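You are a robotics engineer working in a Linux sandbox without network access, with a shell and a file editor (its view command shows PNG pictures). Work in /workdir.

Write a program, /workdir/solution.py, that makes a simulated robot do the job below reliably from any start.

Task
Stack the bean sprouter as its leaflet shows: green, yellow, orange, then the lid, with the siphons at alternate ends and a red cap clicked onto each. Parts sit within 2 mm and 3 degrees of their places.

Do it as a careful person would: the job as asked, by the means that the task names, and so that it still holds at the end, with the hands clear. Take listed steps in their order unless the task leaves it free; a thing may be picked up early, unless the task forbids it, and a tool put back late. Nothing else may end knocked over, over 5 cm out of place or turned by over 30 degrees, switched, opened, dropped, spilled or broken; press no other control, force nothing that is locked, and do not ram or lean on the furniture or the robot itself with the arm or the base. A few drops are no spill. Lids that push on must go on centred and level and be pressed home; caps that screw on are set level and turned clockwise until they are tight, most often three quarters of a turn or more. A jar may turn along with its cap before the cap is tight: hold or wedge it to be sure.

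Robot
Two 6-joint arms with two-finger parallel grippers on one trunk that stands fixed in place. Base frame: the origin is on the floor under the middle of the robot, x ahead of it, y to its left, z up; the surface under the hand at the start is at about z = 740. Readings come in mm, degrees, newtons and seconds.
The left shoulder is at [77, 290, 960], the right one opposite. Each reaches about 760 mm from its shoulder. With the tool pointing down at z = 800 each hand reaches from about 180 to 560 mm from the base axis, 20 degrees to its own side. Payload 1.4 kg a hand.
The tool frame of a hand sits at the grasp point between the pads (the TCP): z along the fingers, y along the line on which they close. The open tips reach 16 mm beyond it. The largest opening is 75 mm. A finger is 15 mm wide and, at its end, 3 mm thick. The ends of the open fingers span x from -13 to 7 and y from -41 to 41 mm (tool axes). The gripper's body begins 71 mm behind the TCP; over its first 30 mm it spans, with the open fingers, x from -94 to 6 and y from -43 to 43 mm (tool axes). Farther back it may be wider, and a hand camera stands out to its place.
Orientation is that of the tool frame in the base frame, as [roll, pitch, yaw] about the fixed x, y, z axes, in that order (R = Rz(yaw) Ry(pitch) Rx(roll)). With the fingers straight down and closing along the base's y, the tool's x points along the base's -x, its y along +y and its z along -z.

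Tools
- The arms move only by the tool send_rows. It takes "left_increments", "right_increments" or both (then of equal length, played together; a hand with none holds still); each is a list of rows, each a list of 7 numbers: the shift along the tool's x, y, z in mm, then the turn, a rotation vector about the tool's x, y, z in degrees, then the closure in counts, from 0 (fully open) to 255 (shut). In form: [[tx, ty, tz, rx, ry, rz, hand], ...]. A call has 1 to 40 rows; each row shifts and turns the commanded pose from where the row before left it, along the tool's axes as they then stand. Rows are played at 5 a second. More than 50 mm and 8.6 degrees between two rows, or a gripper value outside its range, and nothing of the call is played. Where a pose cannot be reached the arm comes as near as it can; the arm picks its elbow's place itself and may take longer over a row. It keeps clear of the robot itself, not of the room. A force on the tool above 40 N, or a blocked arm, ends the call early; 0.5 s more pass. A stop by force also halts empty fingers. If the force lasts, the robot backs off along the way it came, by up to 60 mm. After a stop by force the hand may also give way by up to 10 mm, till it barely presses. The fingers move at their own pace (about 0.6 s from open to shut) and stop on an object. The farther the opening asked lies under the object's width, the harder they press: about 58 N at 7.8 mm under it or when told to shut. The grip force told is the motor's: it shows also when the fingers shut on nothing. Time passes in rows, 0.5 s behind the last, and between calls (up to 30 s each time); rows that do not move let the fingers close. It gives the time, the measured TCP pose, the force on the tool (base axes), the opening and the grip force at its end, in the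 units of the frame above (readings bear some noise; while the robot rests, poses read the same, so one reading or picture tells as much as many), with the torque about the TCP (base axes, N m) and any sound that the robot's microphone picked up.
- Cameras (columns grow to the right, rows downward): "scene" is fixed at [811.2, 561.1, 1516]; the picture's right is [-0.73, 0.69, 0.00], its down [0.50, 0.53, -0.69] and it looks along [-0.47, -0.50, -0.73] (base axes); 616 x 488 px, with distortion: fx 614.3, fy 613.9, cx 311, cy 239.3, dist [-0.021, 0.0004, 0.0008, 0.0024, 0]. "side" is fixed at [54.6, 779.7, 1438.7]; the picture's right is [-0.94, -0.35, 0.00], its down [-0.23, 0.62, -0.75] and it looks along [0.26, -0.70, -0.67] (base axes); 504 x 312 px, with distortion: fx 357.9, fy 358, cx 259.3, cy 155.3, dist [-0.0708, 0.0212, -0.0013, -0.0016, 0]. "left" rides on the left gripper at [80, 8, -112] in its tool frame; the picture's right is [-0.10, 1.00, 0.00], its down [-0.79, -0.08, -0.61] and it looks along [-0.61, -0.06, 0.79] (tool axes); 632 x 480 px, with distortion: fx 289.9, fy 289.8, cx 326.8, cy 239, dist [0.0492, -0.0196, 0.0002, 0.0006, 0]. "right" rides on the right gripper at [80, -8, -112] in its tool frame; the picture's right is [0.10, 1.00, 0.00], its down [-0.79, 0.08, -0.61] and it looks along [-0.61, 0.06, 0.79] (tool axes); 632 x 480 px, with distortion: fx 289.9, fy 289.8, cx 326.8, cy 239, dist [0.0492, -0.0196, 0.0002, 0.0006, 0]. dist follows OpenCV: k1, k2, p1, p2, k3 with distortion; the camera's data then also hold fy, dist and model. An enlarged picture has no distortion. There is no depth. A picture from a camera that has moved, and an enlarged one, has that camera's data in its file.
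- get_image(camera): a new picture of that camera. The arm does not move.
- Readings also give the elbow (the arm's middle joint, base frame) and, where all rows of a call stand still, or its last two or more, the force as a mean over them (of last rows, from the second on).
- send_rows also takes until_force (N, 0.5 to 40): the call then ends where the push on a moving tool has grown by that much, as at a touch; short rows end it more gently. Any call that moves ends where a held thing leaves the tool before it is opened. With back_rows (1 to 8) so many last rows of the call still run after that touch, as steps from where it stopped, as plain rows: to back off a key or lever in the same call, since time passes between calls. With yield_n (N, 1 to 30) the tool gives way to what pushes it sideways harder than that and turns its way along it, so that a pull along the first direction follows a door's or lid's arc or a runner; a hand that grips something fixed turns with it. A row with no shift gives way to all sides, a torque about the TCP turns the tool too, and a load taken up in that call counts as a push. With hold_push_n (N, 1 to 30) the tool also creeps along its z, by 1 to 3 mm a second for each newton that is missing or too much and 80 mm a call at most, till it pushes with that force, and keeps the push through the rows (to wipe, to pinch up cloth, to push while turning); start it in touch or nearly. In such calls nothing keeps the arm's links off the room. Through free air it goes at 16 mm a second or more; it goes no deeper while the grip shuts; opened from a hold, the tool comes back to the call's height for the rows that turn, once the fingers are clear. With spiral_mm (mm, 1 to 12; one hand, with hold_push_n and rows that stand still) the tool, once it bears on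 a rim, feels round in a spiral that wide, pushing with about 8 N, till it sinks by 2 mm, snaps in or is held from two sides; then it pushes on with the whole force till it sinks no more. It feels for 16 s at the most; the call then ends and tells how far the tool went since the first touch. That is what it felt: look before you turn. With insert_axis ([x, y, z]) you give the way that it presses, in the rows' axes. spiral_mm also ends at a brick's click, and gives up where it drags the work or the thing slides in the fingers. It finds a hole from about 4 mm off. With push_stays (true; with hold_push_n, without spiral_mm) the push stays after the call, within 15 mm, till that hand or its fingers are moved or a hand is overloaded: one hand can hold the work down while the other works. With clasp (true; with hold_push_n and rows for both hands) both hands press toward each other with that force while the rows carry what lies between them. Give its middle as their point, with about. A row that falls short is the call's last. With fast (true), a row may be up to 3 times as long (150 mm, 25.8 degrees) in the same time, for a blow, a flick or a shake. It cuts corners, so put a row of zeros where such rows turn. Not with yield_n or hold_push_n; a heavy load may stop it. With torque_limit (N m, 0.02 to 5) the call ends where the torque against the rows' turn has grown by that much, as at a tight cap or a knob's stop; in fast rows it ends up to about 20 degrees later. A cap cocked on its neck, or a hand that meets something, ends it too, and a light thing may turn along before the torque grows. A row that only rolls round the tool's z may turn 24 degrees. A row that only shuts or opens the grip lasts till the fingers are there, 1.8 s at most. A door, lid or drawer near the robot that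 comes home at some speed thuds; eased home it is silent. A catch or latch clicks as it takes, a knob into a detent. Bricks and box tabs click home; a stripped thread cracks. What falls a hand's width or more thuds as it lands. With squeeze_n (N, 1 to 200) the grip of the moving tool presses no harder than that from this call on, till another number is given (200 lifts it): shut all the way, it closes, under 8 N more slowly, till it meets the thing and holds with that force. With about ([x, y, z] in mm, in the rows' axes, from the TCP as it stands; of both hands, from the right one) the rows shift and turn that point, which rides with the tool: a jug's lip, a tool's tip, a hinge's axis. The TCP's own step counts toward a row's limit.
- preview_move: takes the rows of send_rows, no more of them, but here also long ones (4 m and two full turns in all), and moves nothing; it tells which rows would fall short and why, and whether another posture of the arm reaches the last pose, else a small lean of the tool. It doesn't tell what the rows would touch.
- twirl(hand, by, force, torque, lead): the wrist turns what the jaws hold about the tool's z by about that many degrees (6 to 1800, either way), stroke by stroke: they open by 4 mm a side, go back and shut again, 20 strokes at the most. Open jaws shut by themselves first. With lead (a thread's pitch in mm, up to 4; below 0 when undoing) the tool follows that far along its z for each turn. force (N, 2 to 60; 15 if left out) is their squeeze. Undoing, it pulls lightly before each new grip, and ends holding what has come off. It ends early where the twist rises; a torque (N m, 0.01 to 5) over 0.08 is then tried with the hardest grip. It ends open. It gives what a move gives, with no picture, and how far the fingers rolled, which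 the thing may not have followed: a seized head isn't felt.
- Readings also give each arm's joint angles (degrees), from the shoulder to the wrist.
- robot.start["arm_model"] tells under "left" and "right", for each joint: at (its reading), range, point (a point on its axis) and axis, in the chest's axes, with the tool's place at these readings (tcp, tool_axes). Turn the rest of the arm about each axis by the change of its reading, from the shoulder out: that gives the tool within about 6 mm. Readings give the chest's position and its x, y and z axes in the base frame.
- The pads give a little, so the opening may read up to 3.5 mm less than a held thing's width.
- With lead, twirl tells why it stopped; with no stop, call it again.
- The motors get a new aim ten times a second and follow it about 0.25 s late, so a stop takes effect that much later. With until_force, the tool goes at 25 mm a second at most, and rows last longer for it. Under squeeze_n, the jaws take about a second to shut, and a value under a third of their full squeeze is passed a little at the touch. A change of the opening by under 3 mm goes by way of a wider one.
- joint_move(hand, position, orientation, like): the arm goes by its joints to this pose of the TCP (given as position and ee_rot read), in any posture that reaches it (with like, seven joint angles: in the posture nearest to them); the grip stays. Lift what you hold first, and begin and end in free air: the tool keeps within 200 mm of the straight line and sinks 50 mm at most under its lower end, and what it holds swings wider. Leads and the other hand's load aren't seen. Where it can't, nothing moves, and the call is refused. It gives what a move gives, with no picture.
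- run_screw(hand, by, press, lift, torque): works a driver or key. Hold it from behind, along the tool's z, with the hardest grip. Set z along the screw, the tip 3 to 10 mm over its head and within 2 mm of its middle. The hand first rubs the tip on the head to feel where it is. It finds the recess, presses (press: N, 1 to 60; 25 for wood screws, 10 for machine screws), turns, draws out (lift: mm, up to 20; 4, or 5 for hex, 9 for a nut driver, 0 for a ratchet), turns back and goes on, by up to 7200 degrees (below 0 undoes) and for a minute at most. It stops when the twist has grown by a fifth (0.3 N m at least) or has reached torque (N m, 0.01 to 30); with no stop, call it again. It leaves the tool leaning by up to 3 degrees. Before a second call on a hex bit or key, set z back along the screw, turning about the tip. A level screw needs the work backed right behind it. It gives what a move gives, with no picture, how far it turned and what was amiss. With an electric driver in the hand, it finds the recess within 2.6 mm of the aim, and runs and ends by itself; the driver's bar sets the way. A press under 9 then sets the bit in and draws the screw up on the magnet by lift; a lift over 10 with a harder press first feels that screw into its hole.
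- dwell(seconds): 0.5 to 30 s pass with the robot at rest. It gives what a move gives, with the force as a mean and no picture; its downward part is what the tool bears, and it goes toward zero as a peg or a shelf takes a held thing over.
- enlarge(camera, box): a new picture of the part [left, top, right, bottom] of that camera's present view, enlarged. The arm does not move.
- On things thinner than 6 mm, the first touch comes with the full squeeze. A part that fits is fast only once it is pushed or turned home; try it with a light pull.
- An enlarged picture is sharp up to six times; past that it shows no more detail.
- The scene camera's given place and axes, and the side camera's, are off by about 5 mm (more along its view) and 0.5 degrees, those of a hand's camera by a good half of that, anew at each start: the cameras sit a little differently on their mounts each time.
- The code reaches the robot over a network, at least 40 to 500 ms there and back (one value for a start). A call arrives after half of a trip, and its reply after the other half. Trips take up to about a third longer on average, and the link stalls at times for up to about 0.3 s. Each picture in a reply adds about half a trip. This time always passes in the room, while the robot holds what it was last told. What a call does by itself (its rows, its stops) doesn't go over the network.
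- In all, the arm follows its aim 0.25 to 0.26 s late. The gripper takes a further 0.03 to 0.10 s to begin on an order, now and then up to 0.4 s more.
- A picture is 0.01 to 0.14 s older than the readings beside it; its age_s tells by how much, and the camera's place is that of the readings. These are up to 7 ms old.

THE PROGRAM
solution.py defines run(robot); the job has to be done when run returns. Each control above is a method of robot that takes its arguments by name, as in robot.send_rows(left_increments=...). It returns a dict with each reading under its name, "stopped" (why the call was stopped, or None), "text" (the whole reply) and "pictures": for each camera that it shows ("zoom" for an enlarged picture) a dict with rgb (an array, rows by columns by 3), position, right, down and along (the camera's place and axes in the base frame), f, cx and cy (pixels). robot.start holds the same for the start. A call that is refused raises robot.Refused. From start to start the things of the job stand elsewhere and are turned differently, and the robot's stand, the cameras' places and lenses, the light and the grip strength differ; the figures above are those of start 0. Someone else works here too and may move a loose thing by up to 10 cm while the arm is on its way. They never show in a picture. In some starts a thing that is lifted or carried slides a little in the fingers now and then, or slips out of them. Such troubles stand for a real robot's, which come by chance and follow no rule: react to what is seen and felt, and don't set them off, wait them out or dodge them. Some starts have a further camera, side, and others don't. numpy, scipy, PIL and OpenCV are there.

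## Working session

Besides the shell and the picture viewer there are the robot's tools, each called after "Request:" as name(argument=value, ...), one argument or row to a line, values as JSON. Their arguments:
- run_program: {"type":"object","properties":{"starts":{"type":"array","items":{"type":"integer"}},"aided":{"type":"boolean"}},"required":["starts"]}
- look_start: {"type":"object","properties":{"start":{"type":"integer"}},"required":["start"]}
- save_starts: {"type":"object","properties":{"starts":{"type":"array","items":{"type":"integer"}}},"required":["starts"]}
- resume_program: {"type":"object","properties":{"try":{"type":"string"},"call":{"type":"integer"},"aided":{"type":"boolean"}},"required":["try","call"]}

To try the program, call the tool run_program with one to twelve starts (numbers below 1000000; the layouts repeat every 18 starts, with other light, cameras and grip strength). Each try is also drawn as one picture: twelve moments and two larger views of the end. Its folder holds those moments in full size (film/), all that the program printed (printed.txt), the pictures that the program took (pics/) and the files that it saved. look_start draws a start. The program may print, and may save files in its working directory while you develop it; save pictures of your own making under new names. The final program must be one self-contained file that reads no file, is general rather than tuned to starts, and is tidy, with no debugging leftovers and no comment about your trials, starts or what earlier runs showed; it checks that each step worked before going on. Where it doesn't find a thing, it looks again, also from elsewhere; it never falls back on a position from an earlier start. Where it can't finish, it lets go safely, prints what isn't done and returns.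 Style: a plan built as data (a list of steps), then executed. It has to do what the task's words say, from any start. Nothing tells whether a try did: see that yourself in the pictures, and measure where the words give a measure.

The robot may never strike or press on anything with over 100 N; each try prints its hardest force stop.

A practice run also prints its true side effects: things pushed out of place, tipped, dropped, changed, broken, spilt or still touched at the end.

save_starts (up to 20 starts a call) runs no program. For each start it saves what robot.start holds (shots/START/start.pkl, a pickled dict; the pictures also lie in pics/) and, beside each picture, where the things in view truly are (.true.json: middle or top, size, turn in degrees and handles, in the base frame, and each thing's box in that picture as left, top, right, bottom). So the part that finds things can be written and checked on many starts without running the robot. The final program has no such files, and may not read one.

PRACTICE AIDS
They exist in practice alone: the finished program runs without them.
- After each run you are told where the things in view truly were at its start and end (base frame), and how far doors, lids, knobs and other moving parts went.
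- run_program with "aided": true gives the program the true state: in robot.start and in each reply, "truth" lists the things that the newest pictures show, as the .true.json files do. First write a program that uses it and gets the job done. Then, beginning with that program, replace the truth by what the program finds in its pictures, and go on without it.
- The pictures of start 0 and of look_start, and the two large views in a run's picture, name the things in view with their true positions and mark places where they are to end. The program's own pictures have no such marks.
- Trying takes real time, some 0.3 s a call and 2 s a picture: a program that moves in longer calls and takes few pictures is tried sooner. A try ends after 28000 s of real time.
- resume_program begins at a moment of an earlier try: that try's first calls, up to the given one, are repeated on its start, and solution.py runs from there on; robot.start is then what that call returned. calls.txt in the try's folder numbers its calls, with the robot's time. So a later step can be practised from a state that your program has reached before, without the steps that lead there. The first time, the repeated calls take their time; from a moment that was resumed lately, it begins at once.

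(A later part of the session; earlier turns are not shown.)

```bash
cd /workdir; cat dev/src/30_arm.py; cat dev/lg dev/sm; ls runs | tail -8
```

```text
# ------------------------------------------------------ arms and their shapes

class Arm:
    """One arm: a turning base, three pitching joints, a wrist swing and the tool's roll."""

    def __init__(self, start, hand):
        model = start["arm_model"][hand]
        chest = pose(np.array(start["chest axes"]).T, start["chest position"])
        self.moving = [i for i, (low, high) in enumerate(model["range"]) if high > low]
        self.at = np.array(model["at"])[self.moving]
        self.limits = np.array(model["range"])[self.moving]
        self.points = apply(chest, np.array(model["point"])[self.moving])
        self.axes = unit(np.array(model["axis"])[self.moving] @ chest[:3, :3].T)
        self.home = chest @ pose(Rotation.from_matrix(np.array(model["tool_axes"]).T).as_matrix(), model["tcp"])
        self.base = self.points[0]
        wrist = self.points[5] + self.axes[5] * ((self.points[4] - self.points[5]) @ self.axes[5])
        self.wrist = apply(inv(self.home), wrist)
        self.shoulder = np.array([norm(self.points[1, :2] - self.base[:2]), self.points[1, 2]])
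        self.links = norm(np.diff(np.vstack([self.points[1:4], wrist]), axis=0), axis=1)
        swing = np.cross(self.home[:3, 2], self.axes[1]) @ self.axes[4]
        self.signs = np.sign([self.axes[0, 2], 1, 1, 1, swing, self.axes[5] @ self.home[:3, 2]])
        self.zero = self.at - self.signs * self.solve(self.home)[0]
        self.hand, self.opening, self.width = hand, OPEN, 0.0
        self.read(start)

    def read(self, reply):
        R = Rotation.from_euler("xyz", reply[self.hand + "_ee_rot"], degrees=True).as_matrix()
        self.reading, self.gap = pose(R, reply[self.hand + "_position"]), reply[self.hand + "_finger_gap"]
        self.joints = self.inverse(self.reading)
        self.residue = inv(self.forward(self.joints)) @ self.reading

    def forward(self, joints):
        T = np.eye(4)
        for axis, point, angle in zip(self.axes, self.points, joints - self.at):
            R = rotation(axis * angle)
            T = T @ pose(R, point - R @ point)
        return T @ self.home

    def solve(self, T):
        """For one or many poses: the links' angles, and the places of shoulder, elbow and wrist."""
        up = np.array([0.0, 0.0, 1.0])
        wrist = T[..., :3, :3] @ self.wrist + T[..., :3, 3]
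        out = unit((wrist - self.base) * (1, 1, 0))
        across, along = np.cross(up, out), T[..., :3, 2]
        swing = np.sum(along * across, -1)
        last = unit(along - swing[..., None] * across)
        shoulder = self.base * (1, 1, 0) + out * self.shoulder[0] + up * self.shoulder[1]
        knuckle = wrist - self.links[2] * last
        span = knuckle - shoulder
        a, b, c = self.links[0], self.links[1], norm(span, axis=-1)
        bend = np.arccos(np.clip((c * c - a * a - b * b) / (2 * a * b), -1, 1))
        upper = np.arctan2(np.sum(span * out, -1), span[..., 2]) - np.arctan2(b * np.sin(bend), a + b * np.cos(bend))
        pitch = np.arctan2(np.sum(last * out, -1), last[..., 2]) % (2 * np.pi)
        roll = np.arctan2(np.sum(T[..., :3, 0] * across, -1), np.sum(T[..., :3, 1] * across, -1))
        angles = [np.arctan2(out[..., 1], out[..., 0]), upper, bend, pitch - upper - bend, np.arcsin(swing), roll]
        elbow = shoulder + a * (out * np.sin(upper)[..., None] + up * np.cos(upper)[..., None])
        return np.degrees(np.stack(angles, -1)), np.stack([shoulder, elbow, knuckle], -2)

    def inverse(self, T):
        return self.zero + self.signs * self.solve(T)[0]

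    def bent(self, T, offsets):
        """Where the tool at T gets when each joint is turned by its offset."""
        joints = self.inverse(T)
        return self.forward(joints + offsets) @ inv(self.forward(joints)) @ T

    def margin(self, T, offsets):
        """Degrees left to the nearest joint limit, with the elbow kept a little bent."""
        joints = self.inverse(T) - offsets
        return np.minimum(joints - self.limits[:, 0] - (0, 0, 16, 0, 0, 0), self.limits[:, 1] - joints).min(-1)

    def balls(self, poses, gap):
        """Balls (x, y, z, radius) that cover the hand and the arm at each of the poses."""
        poses = np.reshape(poses, (-1, 4, 4))
        shoulder, elbow, knuckle = self.solve(poses)[1].transpose(1, 0, 2)
        links = [a + (b - a) * s for a, b in ((shoulder, elbow), (elbow, knuckle)) for s in (0.4, 0.7, 1)]
        links = np.dstack([np.stack(links, 1), np.tile([45, 45, 55, 45, 50, 55], (len(poses), 1))])
        return np.hstack([place_balls(poses, hand_balls(gap)), links])

    def arc(self, A, B):
        """Poses from A to B that swing about the base and turn the hand the way its joint allows."""
        ends = []
        for T in (A, B):
            x, y, z = apply(T, self.wrist) - self.base
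            bearing = math.degrees(math.atan2(y, x))
            yaw = math.degrees(math.atan2(-T[0, 1], T[1, 1]))
            ends.append((np.array([bearing, math.hypot(x, y), z, bearing + wrap(yaw - bearing)]), turn(z=-yaw) @ T))
        (a, rest_a), (b, rest_b) = ends
        turning = max(abs(b[3] - a[3]), norm(rotvec(inv(rest_a) @ rest_b)))
        poses = []
        for s in np.linspace(0, 1, 2 + int(max(norm(B[:3, 3] - A[:3, 3]) / 25, turning / 6)))[1:]:
            bearing, radius, z, yaw = a + (b - a) * s
            R = (turn(z=yaw) @ between(rest_a, rest_b, s))[:3, :3]
            poses.append(pose(R, self.base + apply(turn(z=bearing), (radius, 0, z)) - R @ self.wrist))
        return poses


def hand_balls(gap):
    """Balls that cover the hand, for one gap of the fingers or for each of many."""
    finger = [(x, y, z, r) for z, xs, y, r in ((13, (3, -5), 2, 3), (4, (2, -5, -12), 3, 4),
                                               (-8, (1, -11, -22), 4.5, 5.5), (-24, (-2, -17, -32), 8, 9),
                                               (-48, (-8, -32, -58), 13, 17), (-62, (-84,), 12, 17)) for x in xs]
    body = [(x, y, -80, 25) for x in (-10, -44, -78) for y in (-30, 30)]
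    body += [(-44, 0, -125, 36), (-44, 0, -175, 58), (10, 0, -120, 14), (48, 0, -120, 14), (88, 0, -122, 26)]
    balls = np.vstack([finger, np.multiply(finger, (1, -1, 1, 1)), body])
    opening = np.outer(np.repeat((0.5, -0.5, 0), (len(finger), len(finger), len(body))), (0, 1, 0, 0))
    return balls + np.multiply.outer(gap, opening)


def part_balls(kind):
    if kind == "cap":
        return np.array([(0, 0, z, CAP_RADIUS + 1) for z in (7, 14)], float)
    grid = itertools.product(np.linspace(-1, 1, 9) * HALF[0], np.linspace(-1, 1, 7) * HALF[1], (0, TOP[kind]), [0])
    return np.array([ball for ball in grid if ball[2] == 0 or (np.abs(ball[:2]) == HALF).any()])


def lowest(kind, T):
    if kind == "cap":
        return min(T[2, 3] + height * T[2, 2] - radius * norm(T[2, :2]) for radius, height in CAP_PROFILE)
    return apply(T, corners(kind))[:, 2].min()


def place_balls(poses, balls):
    centres = balls[..., :3] @ poses[:, :3, :3].transpose(0, 2, 1) + poses[:, None, :3, 3]
    return np.dstack([centres, np.broadcast_to(balls[..., 3], centres.shape[:2])])


def part_blocks(kind, T, solid=False):
    """A part as blocks, each a pose with half sizes."""
    (x, y), top = HALF, TOP[kind]
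    if kind == "cap":
        blocks = [((0, 0, top / 2), (CAP_RADIUS - 1, CAP_RADIUS - 1, top / 2))]
    elif kind == "lid":
        blocks = [((0, 0, top / 2), (x, y, top / 2)), ((0, 0, HANDLE[2] / 2), (*HANDLE[:2], HANDLE[2] / 2))]
    elif solid:
        blocks = [((0, 0, top / 2), (x, y, top / 2))]
    else:
        blocks = [((0, 0, FLOOR[kind] / 2), (x, y, FLOOR[kind] / 2))]
        for side in (-1, 1):
            blocks += [((side * (x - WALL / 2), 0, top / 2), (WALL / 2, y, top / 2)),
                       ((0, side * (y - WALL / 2), top / 2), (x, WALL / 2, top / 2))]
    return [(T @ shift(*centre), np.array(half)) for centre, half in blocks]


def clearance(balls, blocks):
    """The least distance from each set of balls to the blocks."""
    least = np.full(balls.shape[:-2], 1e3)
    for T, half in blocks:
        beyond = np.abs(apply(inv(T), balls[..., :3])) - half
        distance = norm(np.maximum(beyond, 0), axis=-1) + np.minimum(beyond.max(-1), 0)
        least = np.minimum(least, (distance - balls[..., 3]).min(-1))
    return least


def ball_clearance(balls, others):
    others = others.reshape(-1, 4)
    distance = cdist(balls.reshape(-1, 4)[:, :3], others[:, :3]) - others[:, 3]
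    return (distance.min(1).reshape(balls.shape[:-1]) - balls[..., 3]).min(-1)


def in_sight(eye, points, blocks, balls):
    """Which of the points no block or ball hides from the eye."""
    way = unit(points - eye)
    length = norm(points - eye, axis=1) - 3
    nearest = np.clip(way @ (balls[:, :3] - eye).T, 0, length[:, None])
    clear = (norm(eye + nearest[..., None] * way[:, None] - balls[:, :3], axis=2) > balls[:, 3] + 2).all(1)
    for T, half in blocks:
        origin, slope = apply(inv(T), eye), way @ T[:3, :3] + 1e-9
        low, high = (-half - origin) / slope, (half - origin) / slope
        enter, leave = np.minimum(low, high).max(1), np.maximum(low, high).min(1)
        clear &= (enter > leave) | (enter > length) | (leave < 0)
    return clear

#!/bin/bash
# lg RUN_START [from to] [pattern to drop]
f=$(ls -d /workdir/runs/$(printf %03d ${1%_*})_start${1#*_})/log.txt
awk -v a=${2:-0} -v b=${3:-99999} '{n=substr($1,2)+0; if(n>=a&&n<=b) print}' $f | grep -Ev "${4:-fit#|  rows}" | sed -E 's/ [0-9]+s [0-9]+r\] +/ /; s/^\[//; s/  +/ /g; s/\[ /[/g; s/ \]/]/g; s/\.0([], ])/\1/g; s/-0\.([] ])/0\1/g; s/\.([] ])/\1/g; s/,//g' | cut -c1-${W:-170}
#!/bin/bash
# compact summary of a run
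for r in "$@"; do echo "== $r"; W=260 /workdir/dev/lg $r 0 99999 'fit#|  rows|preview|siphon [gyo]|missing set|grasp m|leaflet|loosened|watch' | sed -E 's/^[0-9]+ miss \[(\S+) (\S+) .*/(\1 \2)/; s/^[0-9]+ enter \[(\S+ \S+ \S+).*/E[\1]/; s/ base .* lean/ lean/; s/ q \[.*//; s/^[0-9]+ sits [a-z]+( [0-9])? (\[[^]]*\]).*/S\2/' | tr '\n' ' ' | sed -E 's/([0-9]+ (MOVE|PRINT))/\n\1/g' | cut -c1-${W:-260} | sed '/^$/d'; echo; done
024_start13
024_start14
025_start10
025_start11
025_start12
025_start15
025_start16
025_start17
```

```bash
cd /workdir; W=330 dev/sm 25_11; W=220 dev/lg 25_11 190 330 'fit#|  rows|loosened|watch|miss \[' | head -50
```

```text
== 25_11
17 missing {'orange'} 23 missing {'orange'} 27 missing {'orange'} 
102 MOVE green left cost 1 lean 0 (1.3 0.1) (-0.8 0) E[-0.4 -0.5 1.1] S[0.6 1.1 0.2] S[0.5 0.1 0.2] 
147 MOVE cap 1 left cost 2.7 lean 10 (-0.2 -1) (0.1 -0.3) E[-0.4 0.1 7.7] S[0.5 0.6 0.3] S[0.5 0.1 0.1] 
206 MOVE yellow left cost 5.9 lean 40 (0.3 1.9) (0.1 0.3) E[-0.6 1 0.7] (1 -0.5) E[0.3 1 0.9] (1.3 -1.6) (0.1 -0.6) E[-0.2 1.1 1.2] (0.6 -0.9) E[0 1 0.8] S[0.7 0.3 0.3] S[0.6 0 0.1] 
302 MOVE cap 3 left cost 2.7 lean 10 
312 PRINT cap onto yellow: cap 3 not seen where expected 324 missing {'cap 3'} 
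324 MOVE cap 2 left cost 3.2 lean 10 (0.4 -0.5) E[0.9 0.1 9.6] S[0.6 0 0.1] S[0.6 0 0.1] 382 cap rests [(0 -171 [0.92 0 0 0]) (90 -88 [0.6 0 0 0]) (90 -89 [0.59 0 0 0]) (90 -89 [0.58 0 0 0])] true [447 145 750] -63 tilt 0 err [13 -2.3 -1.8] 
383 MOVE orange left cost 6.6 lean 30 
423 MOVE orange left cost 2.8 lean 20 (1.9 -6.3) (-1 -0.7) (-1.2 0.5) (-1.1 1) (-1.2 0.1) E[-0.2 -0.2 4.1] (-0.4 -1.1) (-0.7 0.3) E[-0.2 0 1.9] S[0.1 0.4 0.9] S[0.4 0 0.1] 
517 PRINT cap onto orange: no grasp brings cap 3 nearer to its place 
520 PRINT cap onto orange: no grasp brings cap 3 nearer to its place 
523 PRINT cap onto orange: no grasp brings cap 3 nearer to its place 
526 PRINT cap onto orange: no grasp brings cap 3 nearer to its place 
529 PRINT cap onto orange: no grasp brings cap 3 nearer to its place 
532 PRINT cap onto orange: no grasp brings cap 3 nearer to its place 
535 PRINT cap onto orange: no grasp brings cap 3 nearer to its place 
538 PRINT cap onto orange: no grasp brings cap 3 nearer to its place 
541 PRINT cap onto orange: no grasp brings cap 3 nearer to its place 
544 PRINT cap onto orange: no grasp brings cap 3 nearer to its place 
547 PRINT cap onto orange: no grasp brings cap 3 nearer to its place 
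550 PRINT cap onto orange: no grasp brings cap 3 nearer to its place 
553 PRINT cap onto orange: no grasp brings cap 3 nearer to its place 
556 PRINT cap onto orange: no grasp brings cap 3 nearer to its place 
556 PRINT Giving up: too many attempts 
558 PRINT Not done: cap onto orange 
558 PRINT Not done: lid onto orange 

196 enter [-0.4 0.1 7.7 0.1 0.4 0] relerr [1 0.3 0.3]
203 sits green [0.5 0.6 0.3] [0.1 -0.3] true [549 211 800] 63 tilt 0 err [13.7 -6.7 0.1] true [549 211 763] 63 tilt 0 err [13.7 -6.4 -0.5]
203 sits green [0.5 0.1 0.1] [0.2 0] true [549 211 800] 63 tilt 0 err [13.7 -6.5 -0.4] true [549 211 763] 63 tilt 0 err [13.5 -6.5 -0.5]
204 leaflet left 0.86 [746.9 82.2]
206 MOVE yellow left cost 5.9 base green grasp [73.5 -28.3 34.2] lean 40 q [34 72 43 31 67 -31] [17 26 111 3 83 -8] to [563.2 204.5 813.5] off [1.3 -0.8 1.2 -4.4 1.7 0.9]
250 enter [-0.6 1 0.7 0.2 0.1 0] relerr [0.7 0 0.7]
263 enter [0.3 1 0.9 0.4 0.1 0] relerr [-0.7 0.3 0.9]
281 enter [-0.2 1.1 1.2 0.7 0.2 0] relerr [-0.6 -0.3 0.2]
293 enter [0 1 0.8 0.3 0 0] relerr [-0.6 -0.5 0.8]
299 sits yellow [0.7 0.3 0.3] [0.4 -0.4] true [544 213 836] -121 tilt 0 err [13.9 -6.4 0.2] true [544 213 800] 59 tilt 0 err [13.5 -6 0]
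299 sits yellow [0.6 0 0.1] [0.4 -0.3] true [544 213 836] -121 tilt 0 err [13.9 -6.3 0] true [544 213 800] 59 tilt 0 err [13.5 -6 0]
302 MOVE cap 3 left cost 2.7 base yellow grasp [-1.4 2.5 22.6] lean 10 q [30 59 66 47 85 -30] [15 56 51 64 95 28] to [536 170.9 826.2] off [1.2 -0.7 0.5 -3.2 1.9 0.9]
312 PRINT cap onto yellow: cap 3 not seen where expected
324 missing {'cap 3'}
324 MOVE cap 2 left cost 3.2 base yellow grasp [-2 -2 22.6] lean 10 q [9 35 113 27 99 53] [15 56 51 64 95 28] to [535.9 170.8 826.2] off [1.3 -0.6 0.4 -3.2 2.3 1]
```

```bash
cd /workdir; cat dev/src/20_vision.py
```

```text
# ------------------------------------------------------------------ vision

Fit = namedtuple("Fit", "pose information support seen surprise")
RING = np.array([turn(z=angle)[:3, 0] for angle in range(0, 360, 30)])


class View:
    """A picture with its lens, the camera's pose and a mask of what is hidden."""

    def __init__(self, picture, camera=None):
        self.camera = camera
        self.rgb = picture["rgb"].astype(np.float32)
        self.size = np.array(self.rgb.shape[1::-1])
        self.focal = np.array([picture["f"], picture.get("fy", picture["f"])])
        self.centre = np.array([picture["cx"], picture["cy"]]) - 0.5
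        self.dist = np.array(picture.get("dist", np.zeros(5)), float)
        u, _, vt = np.linalg.svd(np.array([picture[k] for k in ("right", "down", "along")]).T)
        self.pose = pose(u @ vt, picture["position"])
        self.hidden = np.zeros(self.rgb.shape[:2], np.uint8)
        self.tones = {}

    def pixels(self, local):
        xy = np.clip(local[..., :2] / np.maximum(local[..., 2:], 1.0), -20, 20)
        x, y = xy[..., 0], xy[..., 1]
        k1, k2, p1, p2, k3 = self.dist
        r = np.minimum(x * x + y * y, 2.2)
        gain = 1 + r * (k1 + r * (k2 + r * k3))
        bent = np.stack([x * gain + 2 * p1 * x * y + p2 * (r + 2 * x * x),
                         y * gain + 2 * p2 * x * y + p1 * (r + 2 * y * y)], -1)
        return bent * self.focal + self.centre

    def project(self, points):
        return self.pixels(apply(inv(self.pose), points))

    def ray(self, pixel):
        flat = ((np.asarray(pixel, float) - self.centre) / self.focal).reshape(1, 1, 2)
        return self.pose[:3, :3] @ unit(np.append(cv2.undistortPoints(flat, np.eye(3), self.dist), 1))

    def on_plane(self, pixel, z):
        ray = self.ray(pixel)
        return self.pose[:3, 3] + ray * (z - self.pose[2, 3]) / min(ray[2], -0.02)

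    def scale(self, point):
        """Pixels to the millimetre at a point."""
        return self.focal[0] / max(apply(inv(self.pose), point)[2], 40.0)

    def sample(self, image, pixels, outside=0.0):
        flat = pixels.reshape(-1, pixels.shape[-2], 2).astype(np.float32)
        values = cv2.remap(image, flat, None, cv2.INTER_LINEAR, borderValue=outside)
        return values.reshape(pixels.shape[:-1] + image.shape[2:])

    def shows(self, pixels):
        return self.sample(self.hidden, pixels, 255) == 0

    def hide(self, points, margin=2.0):
        """Masks the convex hull of the points."""
        hull = cv2.convexHull(np.round(self.project(points)).astype(np.int32))
        cv2.fillConvexPoly(self.hidden, hull, 255)
        width = 2 * margin * self.scale(np.mean(points, 0))
        cv2.polylines(self.hidden, [hull], True, 255, int(np.clip(width, 1, 200)))

    def tone(self, kind):
        """A picture that is higher by about 1 on a part's colour than on the table."""
        if kind not in self.tones:
            red, green, blue = np.log(cv2.GaussianBlur(self.rgb, (0, 0), 0.6) + 6).transpose(2, 0, 1)
            a, b = red - green, green - blue
            if kind == "green":
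                tone = ramp(-a, -0.05, 0.3) * ramp(b, -0.05, 0.12)
            elif kind == "yellow":
                tone = ramp(b - a, 0.08, 0.5) * ramp(a, -0.15, 0.0) * ramp(a, 0.6, 0.4)
            elif kind == "orange":
                tone = ramp(a + 0.4 * b, 0.35, 0.95) * ramp(a, 0.25, 0.42) * ramp(a - b, 0.55, 0.3)
            elif kind == "red":
                tone = ramp(a - b, 0.12, 0.55) * ramp(a, 0.2, 0.45)
            elif kind == "cap":
                tone = a
            elif kind == "siphon":
                tone = 3 * blue - 1.5 * np.maximum(red, green)
            elif kind == "fingers":
                tone = ramp(np.maximum(red, green), 5.0, 4.0) * ramp(np.hypot(a, b), 0.6, 0.15)
            else:
                tone = ramp(blue, 3.7, 5.3) * ramp(np.hypot(a, b), 0.45, 0.1)
            self.tones[kind] = tone.astype(np.float32)
        return self.tones[kind]


def corners(kind, grow=0.0):
    half = (np.full(2, CAP_RADIUS) if kind == "cap" else HALF) + grow
    return np.array(list(itertools.product((-half[0], half[0]), (-half[1], half[1]), (0, TOP[kind]))))


def box_edges(eye, kind, seated):
    """Edge samples seen from the eye: points, tangents, outward ways, whether on the outline, weights."""
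    top, bottom = TOP[kind], DISH_FOOT if kind == "dish" else FOOT
    glow = LID_GLOW if kind == "lid" else 0.0
    up = np.array([0.0, 0.0, 1.0])
    edges = []

    def add(middle, tangent, half, outward, outline, weight=1.0):
        points = middle + np.linspace(-half, half, 30)[:, None] * tangent
        edges.append([points] + [np.repeat([v], len(points), 0) for v in (tangent, outward, outline, weight)])

    normals = np.array([[1.0, 0, 0], [0, 1, 0], [-1, 0, 0], [0, -1, 0]])
    slopes = (normals @ eye - np.tile(HALF, 2)) / max(eye[2] - top, 1.0)
    facing = slopes > 0.015
    for i, n in enumerate(normals):
        along, out, half = normals[(i + 1) % 4], HALF[i % 2] + glow, HALF[(i + 1) % 2] + glow
        if facing[i]:
            if not seated and slopes[i] * bottom > FOOT_INSET + 1:
                add(n * (out - FOOT_INSET) + 2.5 * ROUNDING * up, along, half - 6, n - up, True, 0.4)
            else:
                add(n * out + (bottom + 2.5 * ROUNDING) * up, along, half - 6, n - up, True, 0.5)
            if kind != "lid" or slopes[i] > 1.2:
                add(n * out + up * top - ROUNDING * (n + up), along, half - 3, n, False, 0.7)
        else:
            add(n * out + up * top, along, half - 3, n + up, True)
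        if kind != "lid":
            add(n * (out - WALL + ROUNDING - glow) + up * top, along, half - 7, -n, False, 0.7)
            if facing[i] != facing[(i + 1) % 4]:
                add(n * out + along * half + up * (top + bottom) / 2, up, (top - bottom) / 2 - 3, n + along, True)
    return [np.concatenate(column) for column in zip(*edges)]


def round_edges(eye, profile, centre=(0, 0, 0)):
    """Samples of the outline of a cylinder with a bevelled top, in the form of box_edges."""
    up, eye = np.array([0.0, 0.0, 1.0]), eye - centre
    ahead = math.atan2(eye[1], eye[0])
    angles = ahead + np.radians(np.arange(3, 360, 6))
    radial = np.stack([np.cos(angles), np.sin(angles), 0 * angles], 1)
    faces = [0 * radial - up, radial, radial + 0.8 * up, 0 * radial + up]
    edges = []
    for (radius, height), lower, upper in zip(profile, faces, faces[1:]):
        points = radius * radial + height * up
        on = np.sum((eye - points) * lower, 1) * np.sum((eye - points) * upper, 1) < 0
        edges.append([points[on], np.cross(up, radial)[on], (lower + upper)[on]])
    (radius, low), (_, high), _ = profile
    for side in (-1, 1) if norm(eye[:2]) > 0.15 * norm(eye) else ():
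        angle = ahead + side * math.acos(min(radius / norm(eye[:2]), 1))
        out = np.tile([math.cos(angle), math.sin(angle), 0], (20, 1))
        edges.append([radius * out + np.linspace(low + 1, high - 1, 20)[:, None] * up, 0 * out + up, out])
    points, tangents, outward = (np.concatenate(column) for column in zip(*edges))
    return points + centre, tangents, outward, np.ones(len(points), bool), np.ones(len(points))


def cap_rests():
    """The ways in which a cap may rest on a point: upright, on its head, on its side."""
    lying = [level(0, 0, CAP_RADIUS, yaw) @ turn(y=90) @ shift(z=-TOP["cap"] / 2) for yaw in range(0, 360, 45)]
    return [pose(), shift(z=TOP["cap"]) @ turn(y=180)] + lying


def finger_edges(eye):
    """Samples of the open fingers' outline as the hand's own camera sees it, in the form of box_edges."""
    edges = []
    for side in (-1, 1):
        outline = (np.array(FINGER_OUTLINE) + (0, OPEN / 2, 0)) * (1, side, 1)
        for a, b in zip(outline, outline[1:]):
            points = a + np.linspace(0.15, 0.85, 12)[:, None] * (b - a)
            edges.append([points, 0 * points + unit(b - a), side * unit(np.cross(b - a, points - eye))])
    points, tangents, outward = (np.concatenate(column) for column in zip(*edges))
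    return points, tangents, outward, np.ones(len(points), bool), np.ones(len(points))


def edge_scores(view, kind, pixels, normals, outline, steps, sharp):
    """For each sample and step along its normal: how much of an edge there is (1 is clear), and if it is in view.

    Sharp edges count on the outline and inside it; else only the fall of the part's colour does.
    """
    pad = 4
    steps = np.pad(steps, pad, "reflect", reflect_type="odd")
    lines = pixels[:, None] + steps[None, :, None] * normals[:, None]
    strips = [lines + side * normals[:, None, ::-1] * (1, -1) for side in (-1.5, 0, 1.5)]
    tone = np.mean([view.sample(view.tone(kind), strip) for strip in strips], 0)
    free = ndimage.minimum_filter1d(view.shows(lines), 2 * pad + 1, axis=1)[:, pad:-pad]
    fall = ndimage.correlate1d(tone, np.r_[np.ones(pad), 0, -np.ones(pad)] / pad, axis=1)[:, pad:-pad]
    if not sharp:
        return 4 * fall * outline[:, None], free
    colour = np.mean([view.sample(view.rgb, strip) for strip in strips], 0)
    brightness = ndimage.uniform_filter1d(colour.mean(2, keepdims=True), 19, 1)[:, pad:-pad] + 20
    slope = (colour[:, pad - 1:-pad - 1] - colour[:, pad + 1:-pad + 1]) / brightness
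    return np.where(outline[:, None], 8 * norm(slope, axis=2) * ramp(fall, 0.0, 0.12), 14 * slope.mean(2)), free


def nearest_edges(scores, free, steps):
    """For each sample: how far along its normal the picture's edge lies, and how clear it is."""
    best = np.argmax(scores * free * (1 - 0.4 * (steps / steps[-1]) ** 2), 1)
    rows, inner = np.arange(len(best)), np.clip(best, 1, len(steps) - 2)
    before, peak, after = (scores[rows, inner + k] for k in (-1, 0, 1))
    fraction = np.clip(0.5 * (before - after) / np.minimum(before - 2 * peak + after, -1e-6), -1, 1)
    clarity = ramp(peak, 0.25, 1) * (best == inner) * free[rows, inner - 1] * free[rows, inner + 1]
    return steps[inner] + fraction * (steps[1] - steps[0]), clarity


def likeliest_step(scores, weights, steps, J, prior, drift):
    """Searches at random, ever more finely, for the change of pose that lays most samples on edges."""
    random, rows = np.random.default_rng(0), np.arange(len(J))
    peaks = np.tanh(np.maximum(scores, 0) / 1.5) * (scores == ndimage.maximum_filter1d(scores, 5, 1))
    best = np.zeros((1, 6))
    for blur in np.geomspace(steps[-1] / 2.5, 1, 10):
        distances = np.arange(-int(3 * blur), int(3 * blur) + 1)
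        field = np.max([np.roll(peaks, k, 1) * (1 - abs(k) / (3 * blur + 1)) for k in distances], 0)
        field -= 0.7 * field.mean(1, keepdims=True)
        field[:, [0, -1]] = 0
        scatter = np.linalg.inv(4 * J.T @ (weights[:, None] * J) / (weights.sum() + 1) / blur ** 2 + prior)
        jumps = random.multivariate_normal(np.zeros(6), scatter, 600, method="cholesky")
        tries = np.vstack([best, random.choice(best, 600) + jumps])
        cells = np.clip(2 * (tries @ J.T - steps[0]) + 0.5, 0, len(steps) - 1).astype(int)
        merit = field[rows, cells] @ weights - 0.5 * np.sum((tries + drift) @ prior * (tries + drift), 1)
        best = tries[np.argsort(-merit)[:20]]
    return best[0]


def fit_pose(view, kind, guess, doubt, start, reach, blocks=(), balls=np.zeros((0, 4)), seated=False):
    """Fits the edges within reach mm of start, for a part expected at guess with the covariance doubt."""
    edges = {"cap": lambda eye: round_edges(eye, CAP_PROFILE),
             "siphon": lambda eye: round_edges(eye, SIPHON_PROFILE, SIPHON * (1, 1, 0)),
             "fingers": finger_edges}.get(kind, lambda eye: box_edges(eye, kind, seated))
    small = kind in ("cap", "siphon")
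    prior = np.linalg.inv(doubt + 1e-6 * np.eye(6))
    scale = view.scale(apply(start, (0, 0, TOP.get(kind, 0))))
    widest = float(np.clip(reach * scale, 6, 90))
    stages = [("rough", width) for width in (widest, widest / 1.5, widest / 2.2) if width > 18]
    stages += [("search", min(widest, 18)), ("search", 6), ("fine", 2.5), ("fine", 2.5)]
    T = start
    for stage, width in stages:
        local = inv(view.pose) @ T
        points, tangents, outward, outline, weights = edges(inv(local)[:3, 3])
        pixels = view.pixels(apply(local, points))
        flow = np.stack([view.pixels(apply(local, points + 0.1 * e)) - pixels for e in np.eye(3)], -1) * 10
        normals = unit(np.einsum("nij,nj->ni", flow, tangents))[:, ::-1] * (1, -1)
        normals *= np.sign(np.einsum("ni,nij,nj->n", normals, flow, outward))[:, None]
        push = np.einsum("ni,nij->nj", normals, flow)
        J = np.hstack([push, np.radians(np.cross(points, push))])
        steps = np.linspace(-width, width, 41) if stage == "rough" else np.arange(-int(2 * width), 2 * width + 0.1) / 2
        scores, free = edge_scores(view, kind, pixels, normals, outline, steps, stage != "rough")
        seen = free[:, len(steps) // 2] & in_sight(view.pose[:3, 3], apply(T, points), blocks, balls)
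        if seen.mean() < 0.08:
            return Fit(T, np.zeros((6, 6)), 0.0, 0.0, 0.0)
        drift, step, counted = to_vector(inv(guess) @ T), np.zeros(6), np.where(outline, 1.0, 0.5)
        if stage == "search":
            step = likeliest_step((scores * free)[seen], counted[seen], steps, J[seen], prior, drift)
        else:
            offset, clarity = nearest_edges(scores, free, steps)
            noise = max(math.hypot(1.2, scale * (0.15 if small else 0.8)), width / 2.5)
            for tolerance in (0.8, 0.5, 0.3, 0.25, 0.2):
                w = weights * clarity * seen / (1 + ((offset - J @ step) / (tolerance * width)) ** 2) / noise ** 2
                information = J.T @ (w[:, None] * J)
                step = np.linalg.solve(information + prior, J.T @ (w * offset) - prior @ drift)
        T = T @ from_vector(step)
    hit = (np.abs(offset - J @ step) < max(0.8, (0.35 if small else 0.55) * scale ** 0.75)) & (clarity > 0.2)
    view.debug = (pixels, normals, offset, hit, seen, points, outline, offset - J @ step, push)  # DEV
    support = (counted * hit)[seen].sum() / max(counted[seen].sum(), 1.0)
    return Fit(T, information, support, seen.mean(), math.sqrt(drift @ prior @ drift))


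def plan_view(view, image, z, yaw=0.0):
    """The picture laid on the plane at height z, on a grid turned by yaw, and the grid's points."""
    steps = np.arange(-640, 641, CELL)
    grid = np.stack(np.meshgrid(steps, steps, indexing="ij") + (np.zeros((len(steps),) * 2),), -1)
    points = apply(level(450, 50, z, yaw), grid)
    pixels = view.project(points)
    return view.sample(image, pixels), view.shows(pixels), points


def turned(image, yaw):
    middle = (image.shape[0] - 1) / 2
    return cv2.warpAffine(image.astype(np.float32), cv2.getRotationMatrix2D((middle, middle), -yaw, 1), image.shape)


def box_candidates(view, kind, z, count=4):
    """The level poses at height z whose outlines best match the part's colour."""
    planes = [plan_view(view, view.tone(kind), z + h) for h in (TOP[kind], FOOT)]
    points = planes[0][2]
    middle = points.mean((0, 1))
    steps = points[:, 0, 0] - middle[0]
    cells = np.round(HALF / CELL).astype(int)
    yaws = np.arange(0, 180, 5.0)
    scores = []
    for yaw in yaws:
        eye = apply(turn(z=-yaw), view.pose[:3, 3] - middle)
        top, bottom = (turned(np.where(seen, tone, np.nan), yaw) for tone, seen, _ in planes)
        score = 0
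        for axis, sign in itertools.product((0, 1), (-1, 1)):
            facing = np.expand_dims(sign * (eye[axis] - steps) > 0, 1 - axis)
            tone = np.where(facing, bottom, top)
            fall = np.nan_to_num(ramp(np.roll(tone, sign, axis) - np.roll(tone, -sign, axis), 0.04, 0.25), nan=0.25)
            fall = ndimage.uniform_filter1d(ndimage.maximum_filter1d(fall, 3, axis) + fall, 2 * cells[1 - axis], 1 - axis)
            score = score + np.roll(fall, -sign * cells[axis], axis) / 8
        filled = cv2.blur(np.nan_to_num(ramp(top, 0.05, 0.3), nan=0.3), tuple(2 * cells[::-1]))
        scores.append(turned(score * ramp(filled, 0.3, 0.85), -yaw))
    best = np.max(scores, 0) * (points[..., 0] > 130) * (points[..., 0] < 800)
    peaks = np.argwhere((best == ndimage.maximum_filter(best, 17)) & (best > 0.3))
    peaks = sorted(map(tuple, peaks), key=lambda cell: -best[cell])[:count]
    return [level(*points[cell][:2], z, yaws[np.argmax([s[cell] for s in scores])]) for cell in peaks]


def red_spots(view):
    """The middle pixel and the area of each red patch."""
    mask = ndimage.binary_closing(view.tone("red") > 0.55) & (view.hidden == 0)
    _, _, stats, middles = cv2.connectedComponentsWithStats(mask.astype(np.uint8))
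    return [(middle, area) for middle, area in zip(middles[1:], stats[1:, cv2.CC_STAT_AREA]) if area >= 12]


def siphon_contrast(view, T):
    """How much whiter the picture is where the tray at T has its siphon than all round it."""
    middles = SIPHON + np.vstack([[0, 0, 0], 1.5 * RING])[:, None]
    white = np.log(view.rgb.min(2) + 20)
    inner, outer = (view.sample(white, view.project(apply(T, middles + r * RING))) for r in (1.5, 8.5))
    return float((inner.mean(1) - np.percentile(outer, 80, axis=1)).max())


def hole_contrast(view, T):
    """How much darker the picture is where the cap at T has its hole than all round it."""
    red = np.log(view.rgb[..., 0] + 10)
    inner, outer = (view.sample(red, view.project(apply(T, r * RING))) for r in (2.3, 6.1))
    return float(np.percentile(outer, 30) - inner.mean())


def leaflet_foot(view):
    """The middle of the leaflet's lower edge, with x away from the robot, and how well it matches."""
    red, green, _ = np.log(cv2.GaussianBlur(view.rgb, (0, 0), 0.6) + 6).transpose(2, 0, 1)
    half = round(LEAFLET_WIDTH / 2 / CELL)
    best = (None, 0.0)
    for yaw in np.arange(-15, 15.1, 1.5):
        colour, seen, points = plan_view(view, np.dstack([red - green, green]), TABLE, yaw)
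        warmth = np.where(seen & (colour[..., 1] > 3.6), colour[..., 0], np.nan)
        step = ramp(np.roll(warmth, 2, 0) - np.roll(warmth, -1, 0), 0.04, 0.13)
        edge = np.nan_to_num(step * ramp(np.roll(warmth, 4, 0), 0.1, 0.17), nan=0.35)
        along = ndimage.uniform_filter1d(edge, 2 * half, 1)
        beside = ndimage.uniform_filter1d(edge, 10, 1)
        score = along - 0.08 * (np.roll(beside, half + 6, 1) + np.roll(beside, -half - 6, 1))
        score *= (points[..., 0] > 450) & (points[..., 0] < 950) & (np.abs(points[..., 1] - 80) < 300)
        cell = np.unravel_index(np.argmax(score), score.shape)
        if score[cell] > best[1]:
            best = (level(*points[cell], yaw), float(score[cell]))
    return best


def finger_hulls(gap):
    """Convex pieces of the hand as its own camera sees it: both fingertips first."""
    sections = [[(x, y, z) for x, y in ((front, 0), (front, thick), (back, 0))]
                for z, front, back, thick in ((16, 3, -7, 3), (-10, 6, -28, 6.5), (-44, 6, -66, 22), (-66, 6, -90, 29))]
    fingers = [(np.array(a + b) + (0, gap / 2, 0)) * (1, side, 1)
               for a, b in zip(sections, sections[1:]) for side in (-1, 1)]
    return fingers + [np.array(list(itertools.product((6, -40), (-70, 70), (-62, -100))))]
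```

```bash
cd /workdir; ls runs/025_start11 | head; ls runs/025_start11/film; grep -o 'dish sup.*true \[[^]]*\] [-0-9]*' runs/025_start11/log.txt | sed -E 's/.*true/true/' | uniq -c | head -20; grep -n 'cap sup' runs/025_start11/log.txt | sed -E 's/^[0-9]+:\[([0-9]+).*true (\[[^]]*\]).*/\1 \2/' | awk '{k=$2 $3 $4; if(!(k in s)){s[k]=1; if($4 ~ /^75/) print}}' | head -20
```

```text
calls.txt
film
film.png
fits
log.txt
pics
printed.txt
solution.py
00_0s.png
01_46s.png
02_89s.png
03_140s.png
04_254s.png
05_354s.png
06_494s.png
07_639s.png
08_659s.png
09_669s.png
10_680s.png
11_691s.png
    112 true [549.0, 211.0, 763.0] 63
9 [430.0, 164.0, 750.0]
10 [395.0, 242.0, 750.0]
11 [469.0, 69.0, 750.0]
158 [430.0, 164.0, 751.0]
309 [447.0, 145.0, 750.0]
334 [396.0, 242.0, 751.0]
```

```bash
cd /workdir; for k in green yellow orange; do echo $k; grep " $k sup" runs/025_start11/log.txt | sed -E 's/^\[([0-9]+).*true (\[[^]]*\] [-0-9]*).*/\1 \2/' | awk '{k=$2 $3 $4 $5; if(k!=p){p=k; print}}' | tr '\n' ';' | cut -c1-900; echo; done; W=150 dev/lg 25_11 423 480 'fit#|loosened' | head -40
```

```text
green
3 [419.0, 474.0, 762.0] 15;113 [419.0, 474.0, 762.0] 14;115 [419.0, 475.0, 803.0] 14;122 [549.0, 214.0, 836.0] 63;128 [549.0, 212.0, 812.0] 64;133 [548.0, 211.0, 809.0] 63;138 [549.0, 211.0, 800.0] 63;232 [543.0, 214.0, 800.0] 59;250 [544.0, 213.0, 800.0] 59;263 [543.0, 213.0, 800.0] 59;299 [544.0, 213.0, 800.0] 59;

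yellow
4 [614.0, -81.0, 762.0] -161;218 [615.0, -81.0, 762.0] -161;220 [611.0, -79.0, 802.0] -161;232 [548.0, 206.0, 873.0] -117;238 [544.0, 212.0, 849.0] -121;245 [543.0, 213.0, 846.0] -121;250 [544.0, 213.0, 836.0] -121;258 [542.0, 213.0, 847.0] -121;263 [544.0, 212.0, 836.0] -121;270 [541.0, 213.0, 847.0] -121;276 [542.0, 213.0, 847.0] -121;281 [544.0, 213.0, 837.0] -121;288 [542.0, 213.0, 848.0] -121;293 [544.0, 213.0, 836.0] -121;402 [509.0, 200.0, 836.0] -134;452 [511.0, 201.0, 836.0] -135;469 [510.0, 200.0, 836.0] -135;494 [511.0, 201.0, 836.0] -135;

orange
5 [661.0, 430.0, 762.0] -179;394 [661.0, 428.0, 762.0] -178;396 [660.0, 427.0, 806.0] -179;402 [389.0, 326.0, 806.0] 121;408 [387.0, 326.0, 762.0] 121;436 [386.0, 327.0, 810.0] 122;443 [512.0, 206.0, 897.0] 46;452 [515.0, 195.0, 880.0] 45;461 [509.0, 199.0, 877.0] 45;469 [508.0, 199.0, 879.0] 45;474 [509.0, 200.0, 880.0] 45;479 [510.0, 200.0, 878.0] 45;484 [510.0, 200.0, 872.0] 45;494 [511.0, 200.0, 881.0] 45;499 [511.0, 201.0, 881.0] 45;504 [511.0, 201.0, 872.0] 45;

423 siphon orange 1.42
423 missing set()
423 MOVE orange left cost 2.8 base yellow grasp [73.5 4.1 36] lean 20 q [-14 20 134 8 95 15] [5 53 49 63 77 -39] to [522 194.6 850.2] off [1.1 -0.4 -0
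423 watch right 171 dist 359 elev 0.6 frame 0.0
425 rows right 8 [384.9 75.9 1008.3] F [3.3 3.7 1.7] gap 75 
427 rows left 20 [345.2 379.9 807.2] F [0.2 -0.6 1.2] gap 25.9 
429 rows left 3 [347.5 383.7 796.3] F [-0.6 0.3 1.2] gap 25.9 
431 rows left 6 [346.2 384.7 769.1] F [-2.1 0.5 0.9] gap 25.9 
432 grasp miss [-1 -1 -0.5 0.2 0 0.2]
433 rows left 1 [347.8 385.2 769.3] F [0.3 -0.2 2.8] gap 2.4 
435 rows left 9 [346.4 385.2 818.5] F [0.1 -0.4 -2.3] gap 2.4 
439 rows left 20 [563.9 261.4 918.3] F [0.9 -0.7 0.7] gap 2.2 
439 watch right 121 dist 352 elev 0.58 frame 0.0
444 rows left 7 [563.3 249.2 893.6] F [4.1 1.3 8.4] gap 2.2 
445 rows left 9 [563.2 251.8 893] F [0.2 0.9 7.7] gap 2.2 
446 rows left 9 [558.7 255.8 890.5] F [-3.1 1.2 6.2] gap 2.2 
447 rows left 10 [562.4 256.8 890.8] F [3.3 1.4 9] gap 2.2 
448 rows left 10 [566.4 250.8 893.2] F [2.2 0.6 8.7] gap 2.2 
452 miss [1.9 -6.3 13.7 -1.3 -0.5 0.1] relerr [0.9 3.2 5.7]
453 rows left 9 [563.5 253.6 892.6] F [-3.5 0.6 9.2] gap 2.2 
454 rows left 9 [557.9 255.4 889.5] F [4.4 -0.9 11.7] gap 2.5 
455 rows left 10 [559.9 255.5 889.6] F [3.2 -0.3 10.5] gap 2.4 
456 rows left 10 [562 255.2 889.9] F [1.8 0.3 8.4] gap 2.4 
457 rows left 10 [561.6 255.3 890] F [2.5 -0.3 10.2] gap 2.4 
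461 miss [-1 -0.7 6.9 -0.6 2.5 0.1] relerr [1.9 1.7 1.8]
462 rows left 11 [562.6 253.6 891] F [5.5 -0.2 -0.8] gap 2.4 
463 rows left 11 [562.3 255 895.9] F [5.9 -0.7 -0.3] gap 2.4 
464 rows left 10 [560.4 255.3 896.2] F [-1.6 -0.2 -2.5] gap 2.4 
465 rows left 10 [560.4 254.2 897.5] F [4 -0.9 -0.5] gap 2.4 
469 miss [-1.2 0.5 7.6 0.3 -0.1 -0.3] relerr [0.4 0.5 0.6]
470 rows left 10 [561.3 254.7 901.7] F [4.3 -0.6 -0.1] gap 2.5 
474 miss [-1.1 1 13 -0.4 -0.3 0.1] relerr [-0.6 0 5]
475 rows left 9 [562.8 255 899.6] F [5.6 -0.1 -0.1] gap 2.5 
479 miss [-1.2 0.1 10.8 -0.1 0.2 0] relerr [-0.9 -0.5 4.8]
480 rows left 5 [562.1 255.3 892.9] F [3.6 -0.2 5.6] gap 2.5 
```

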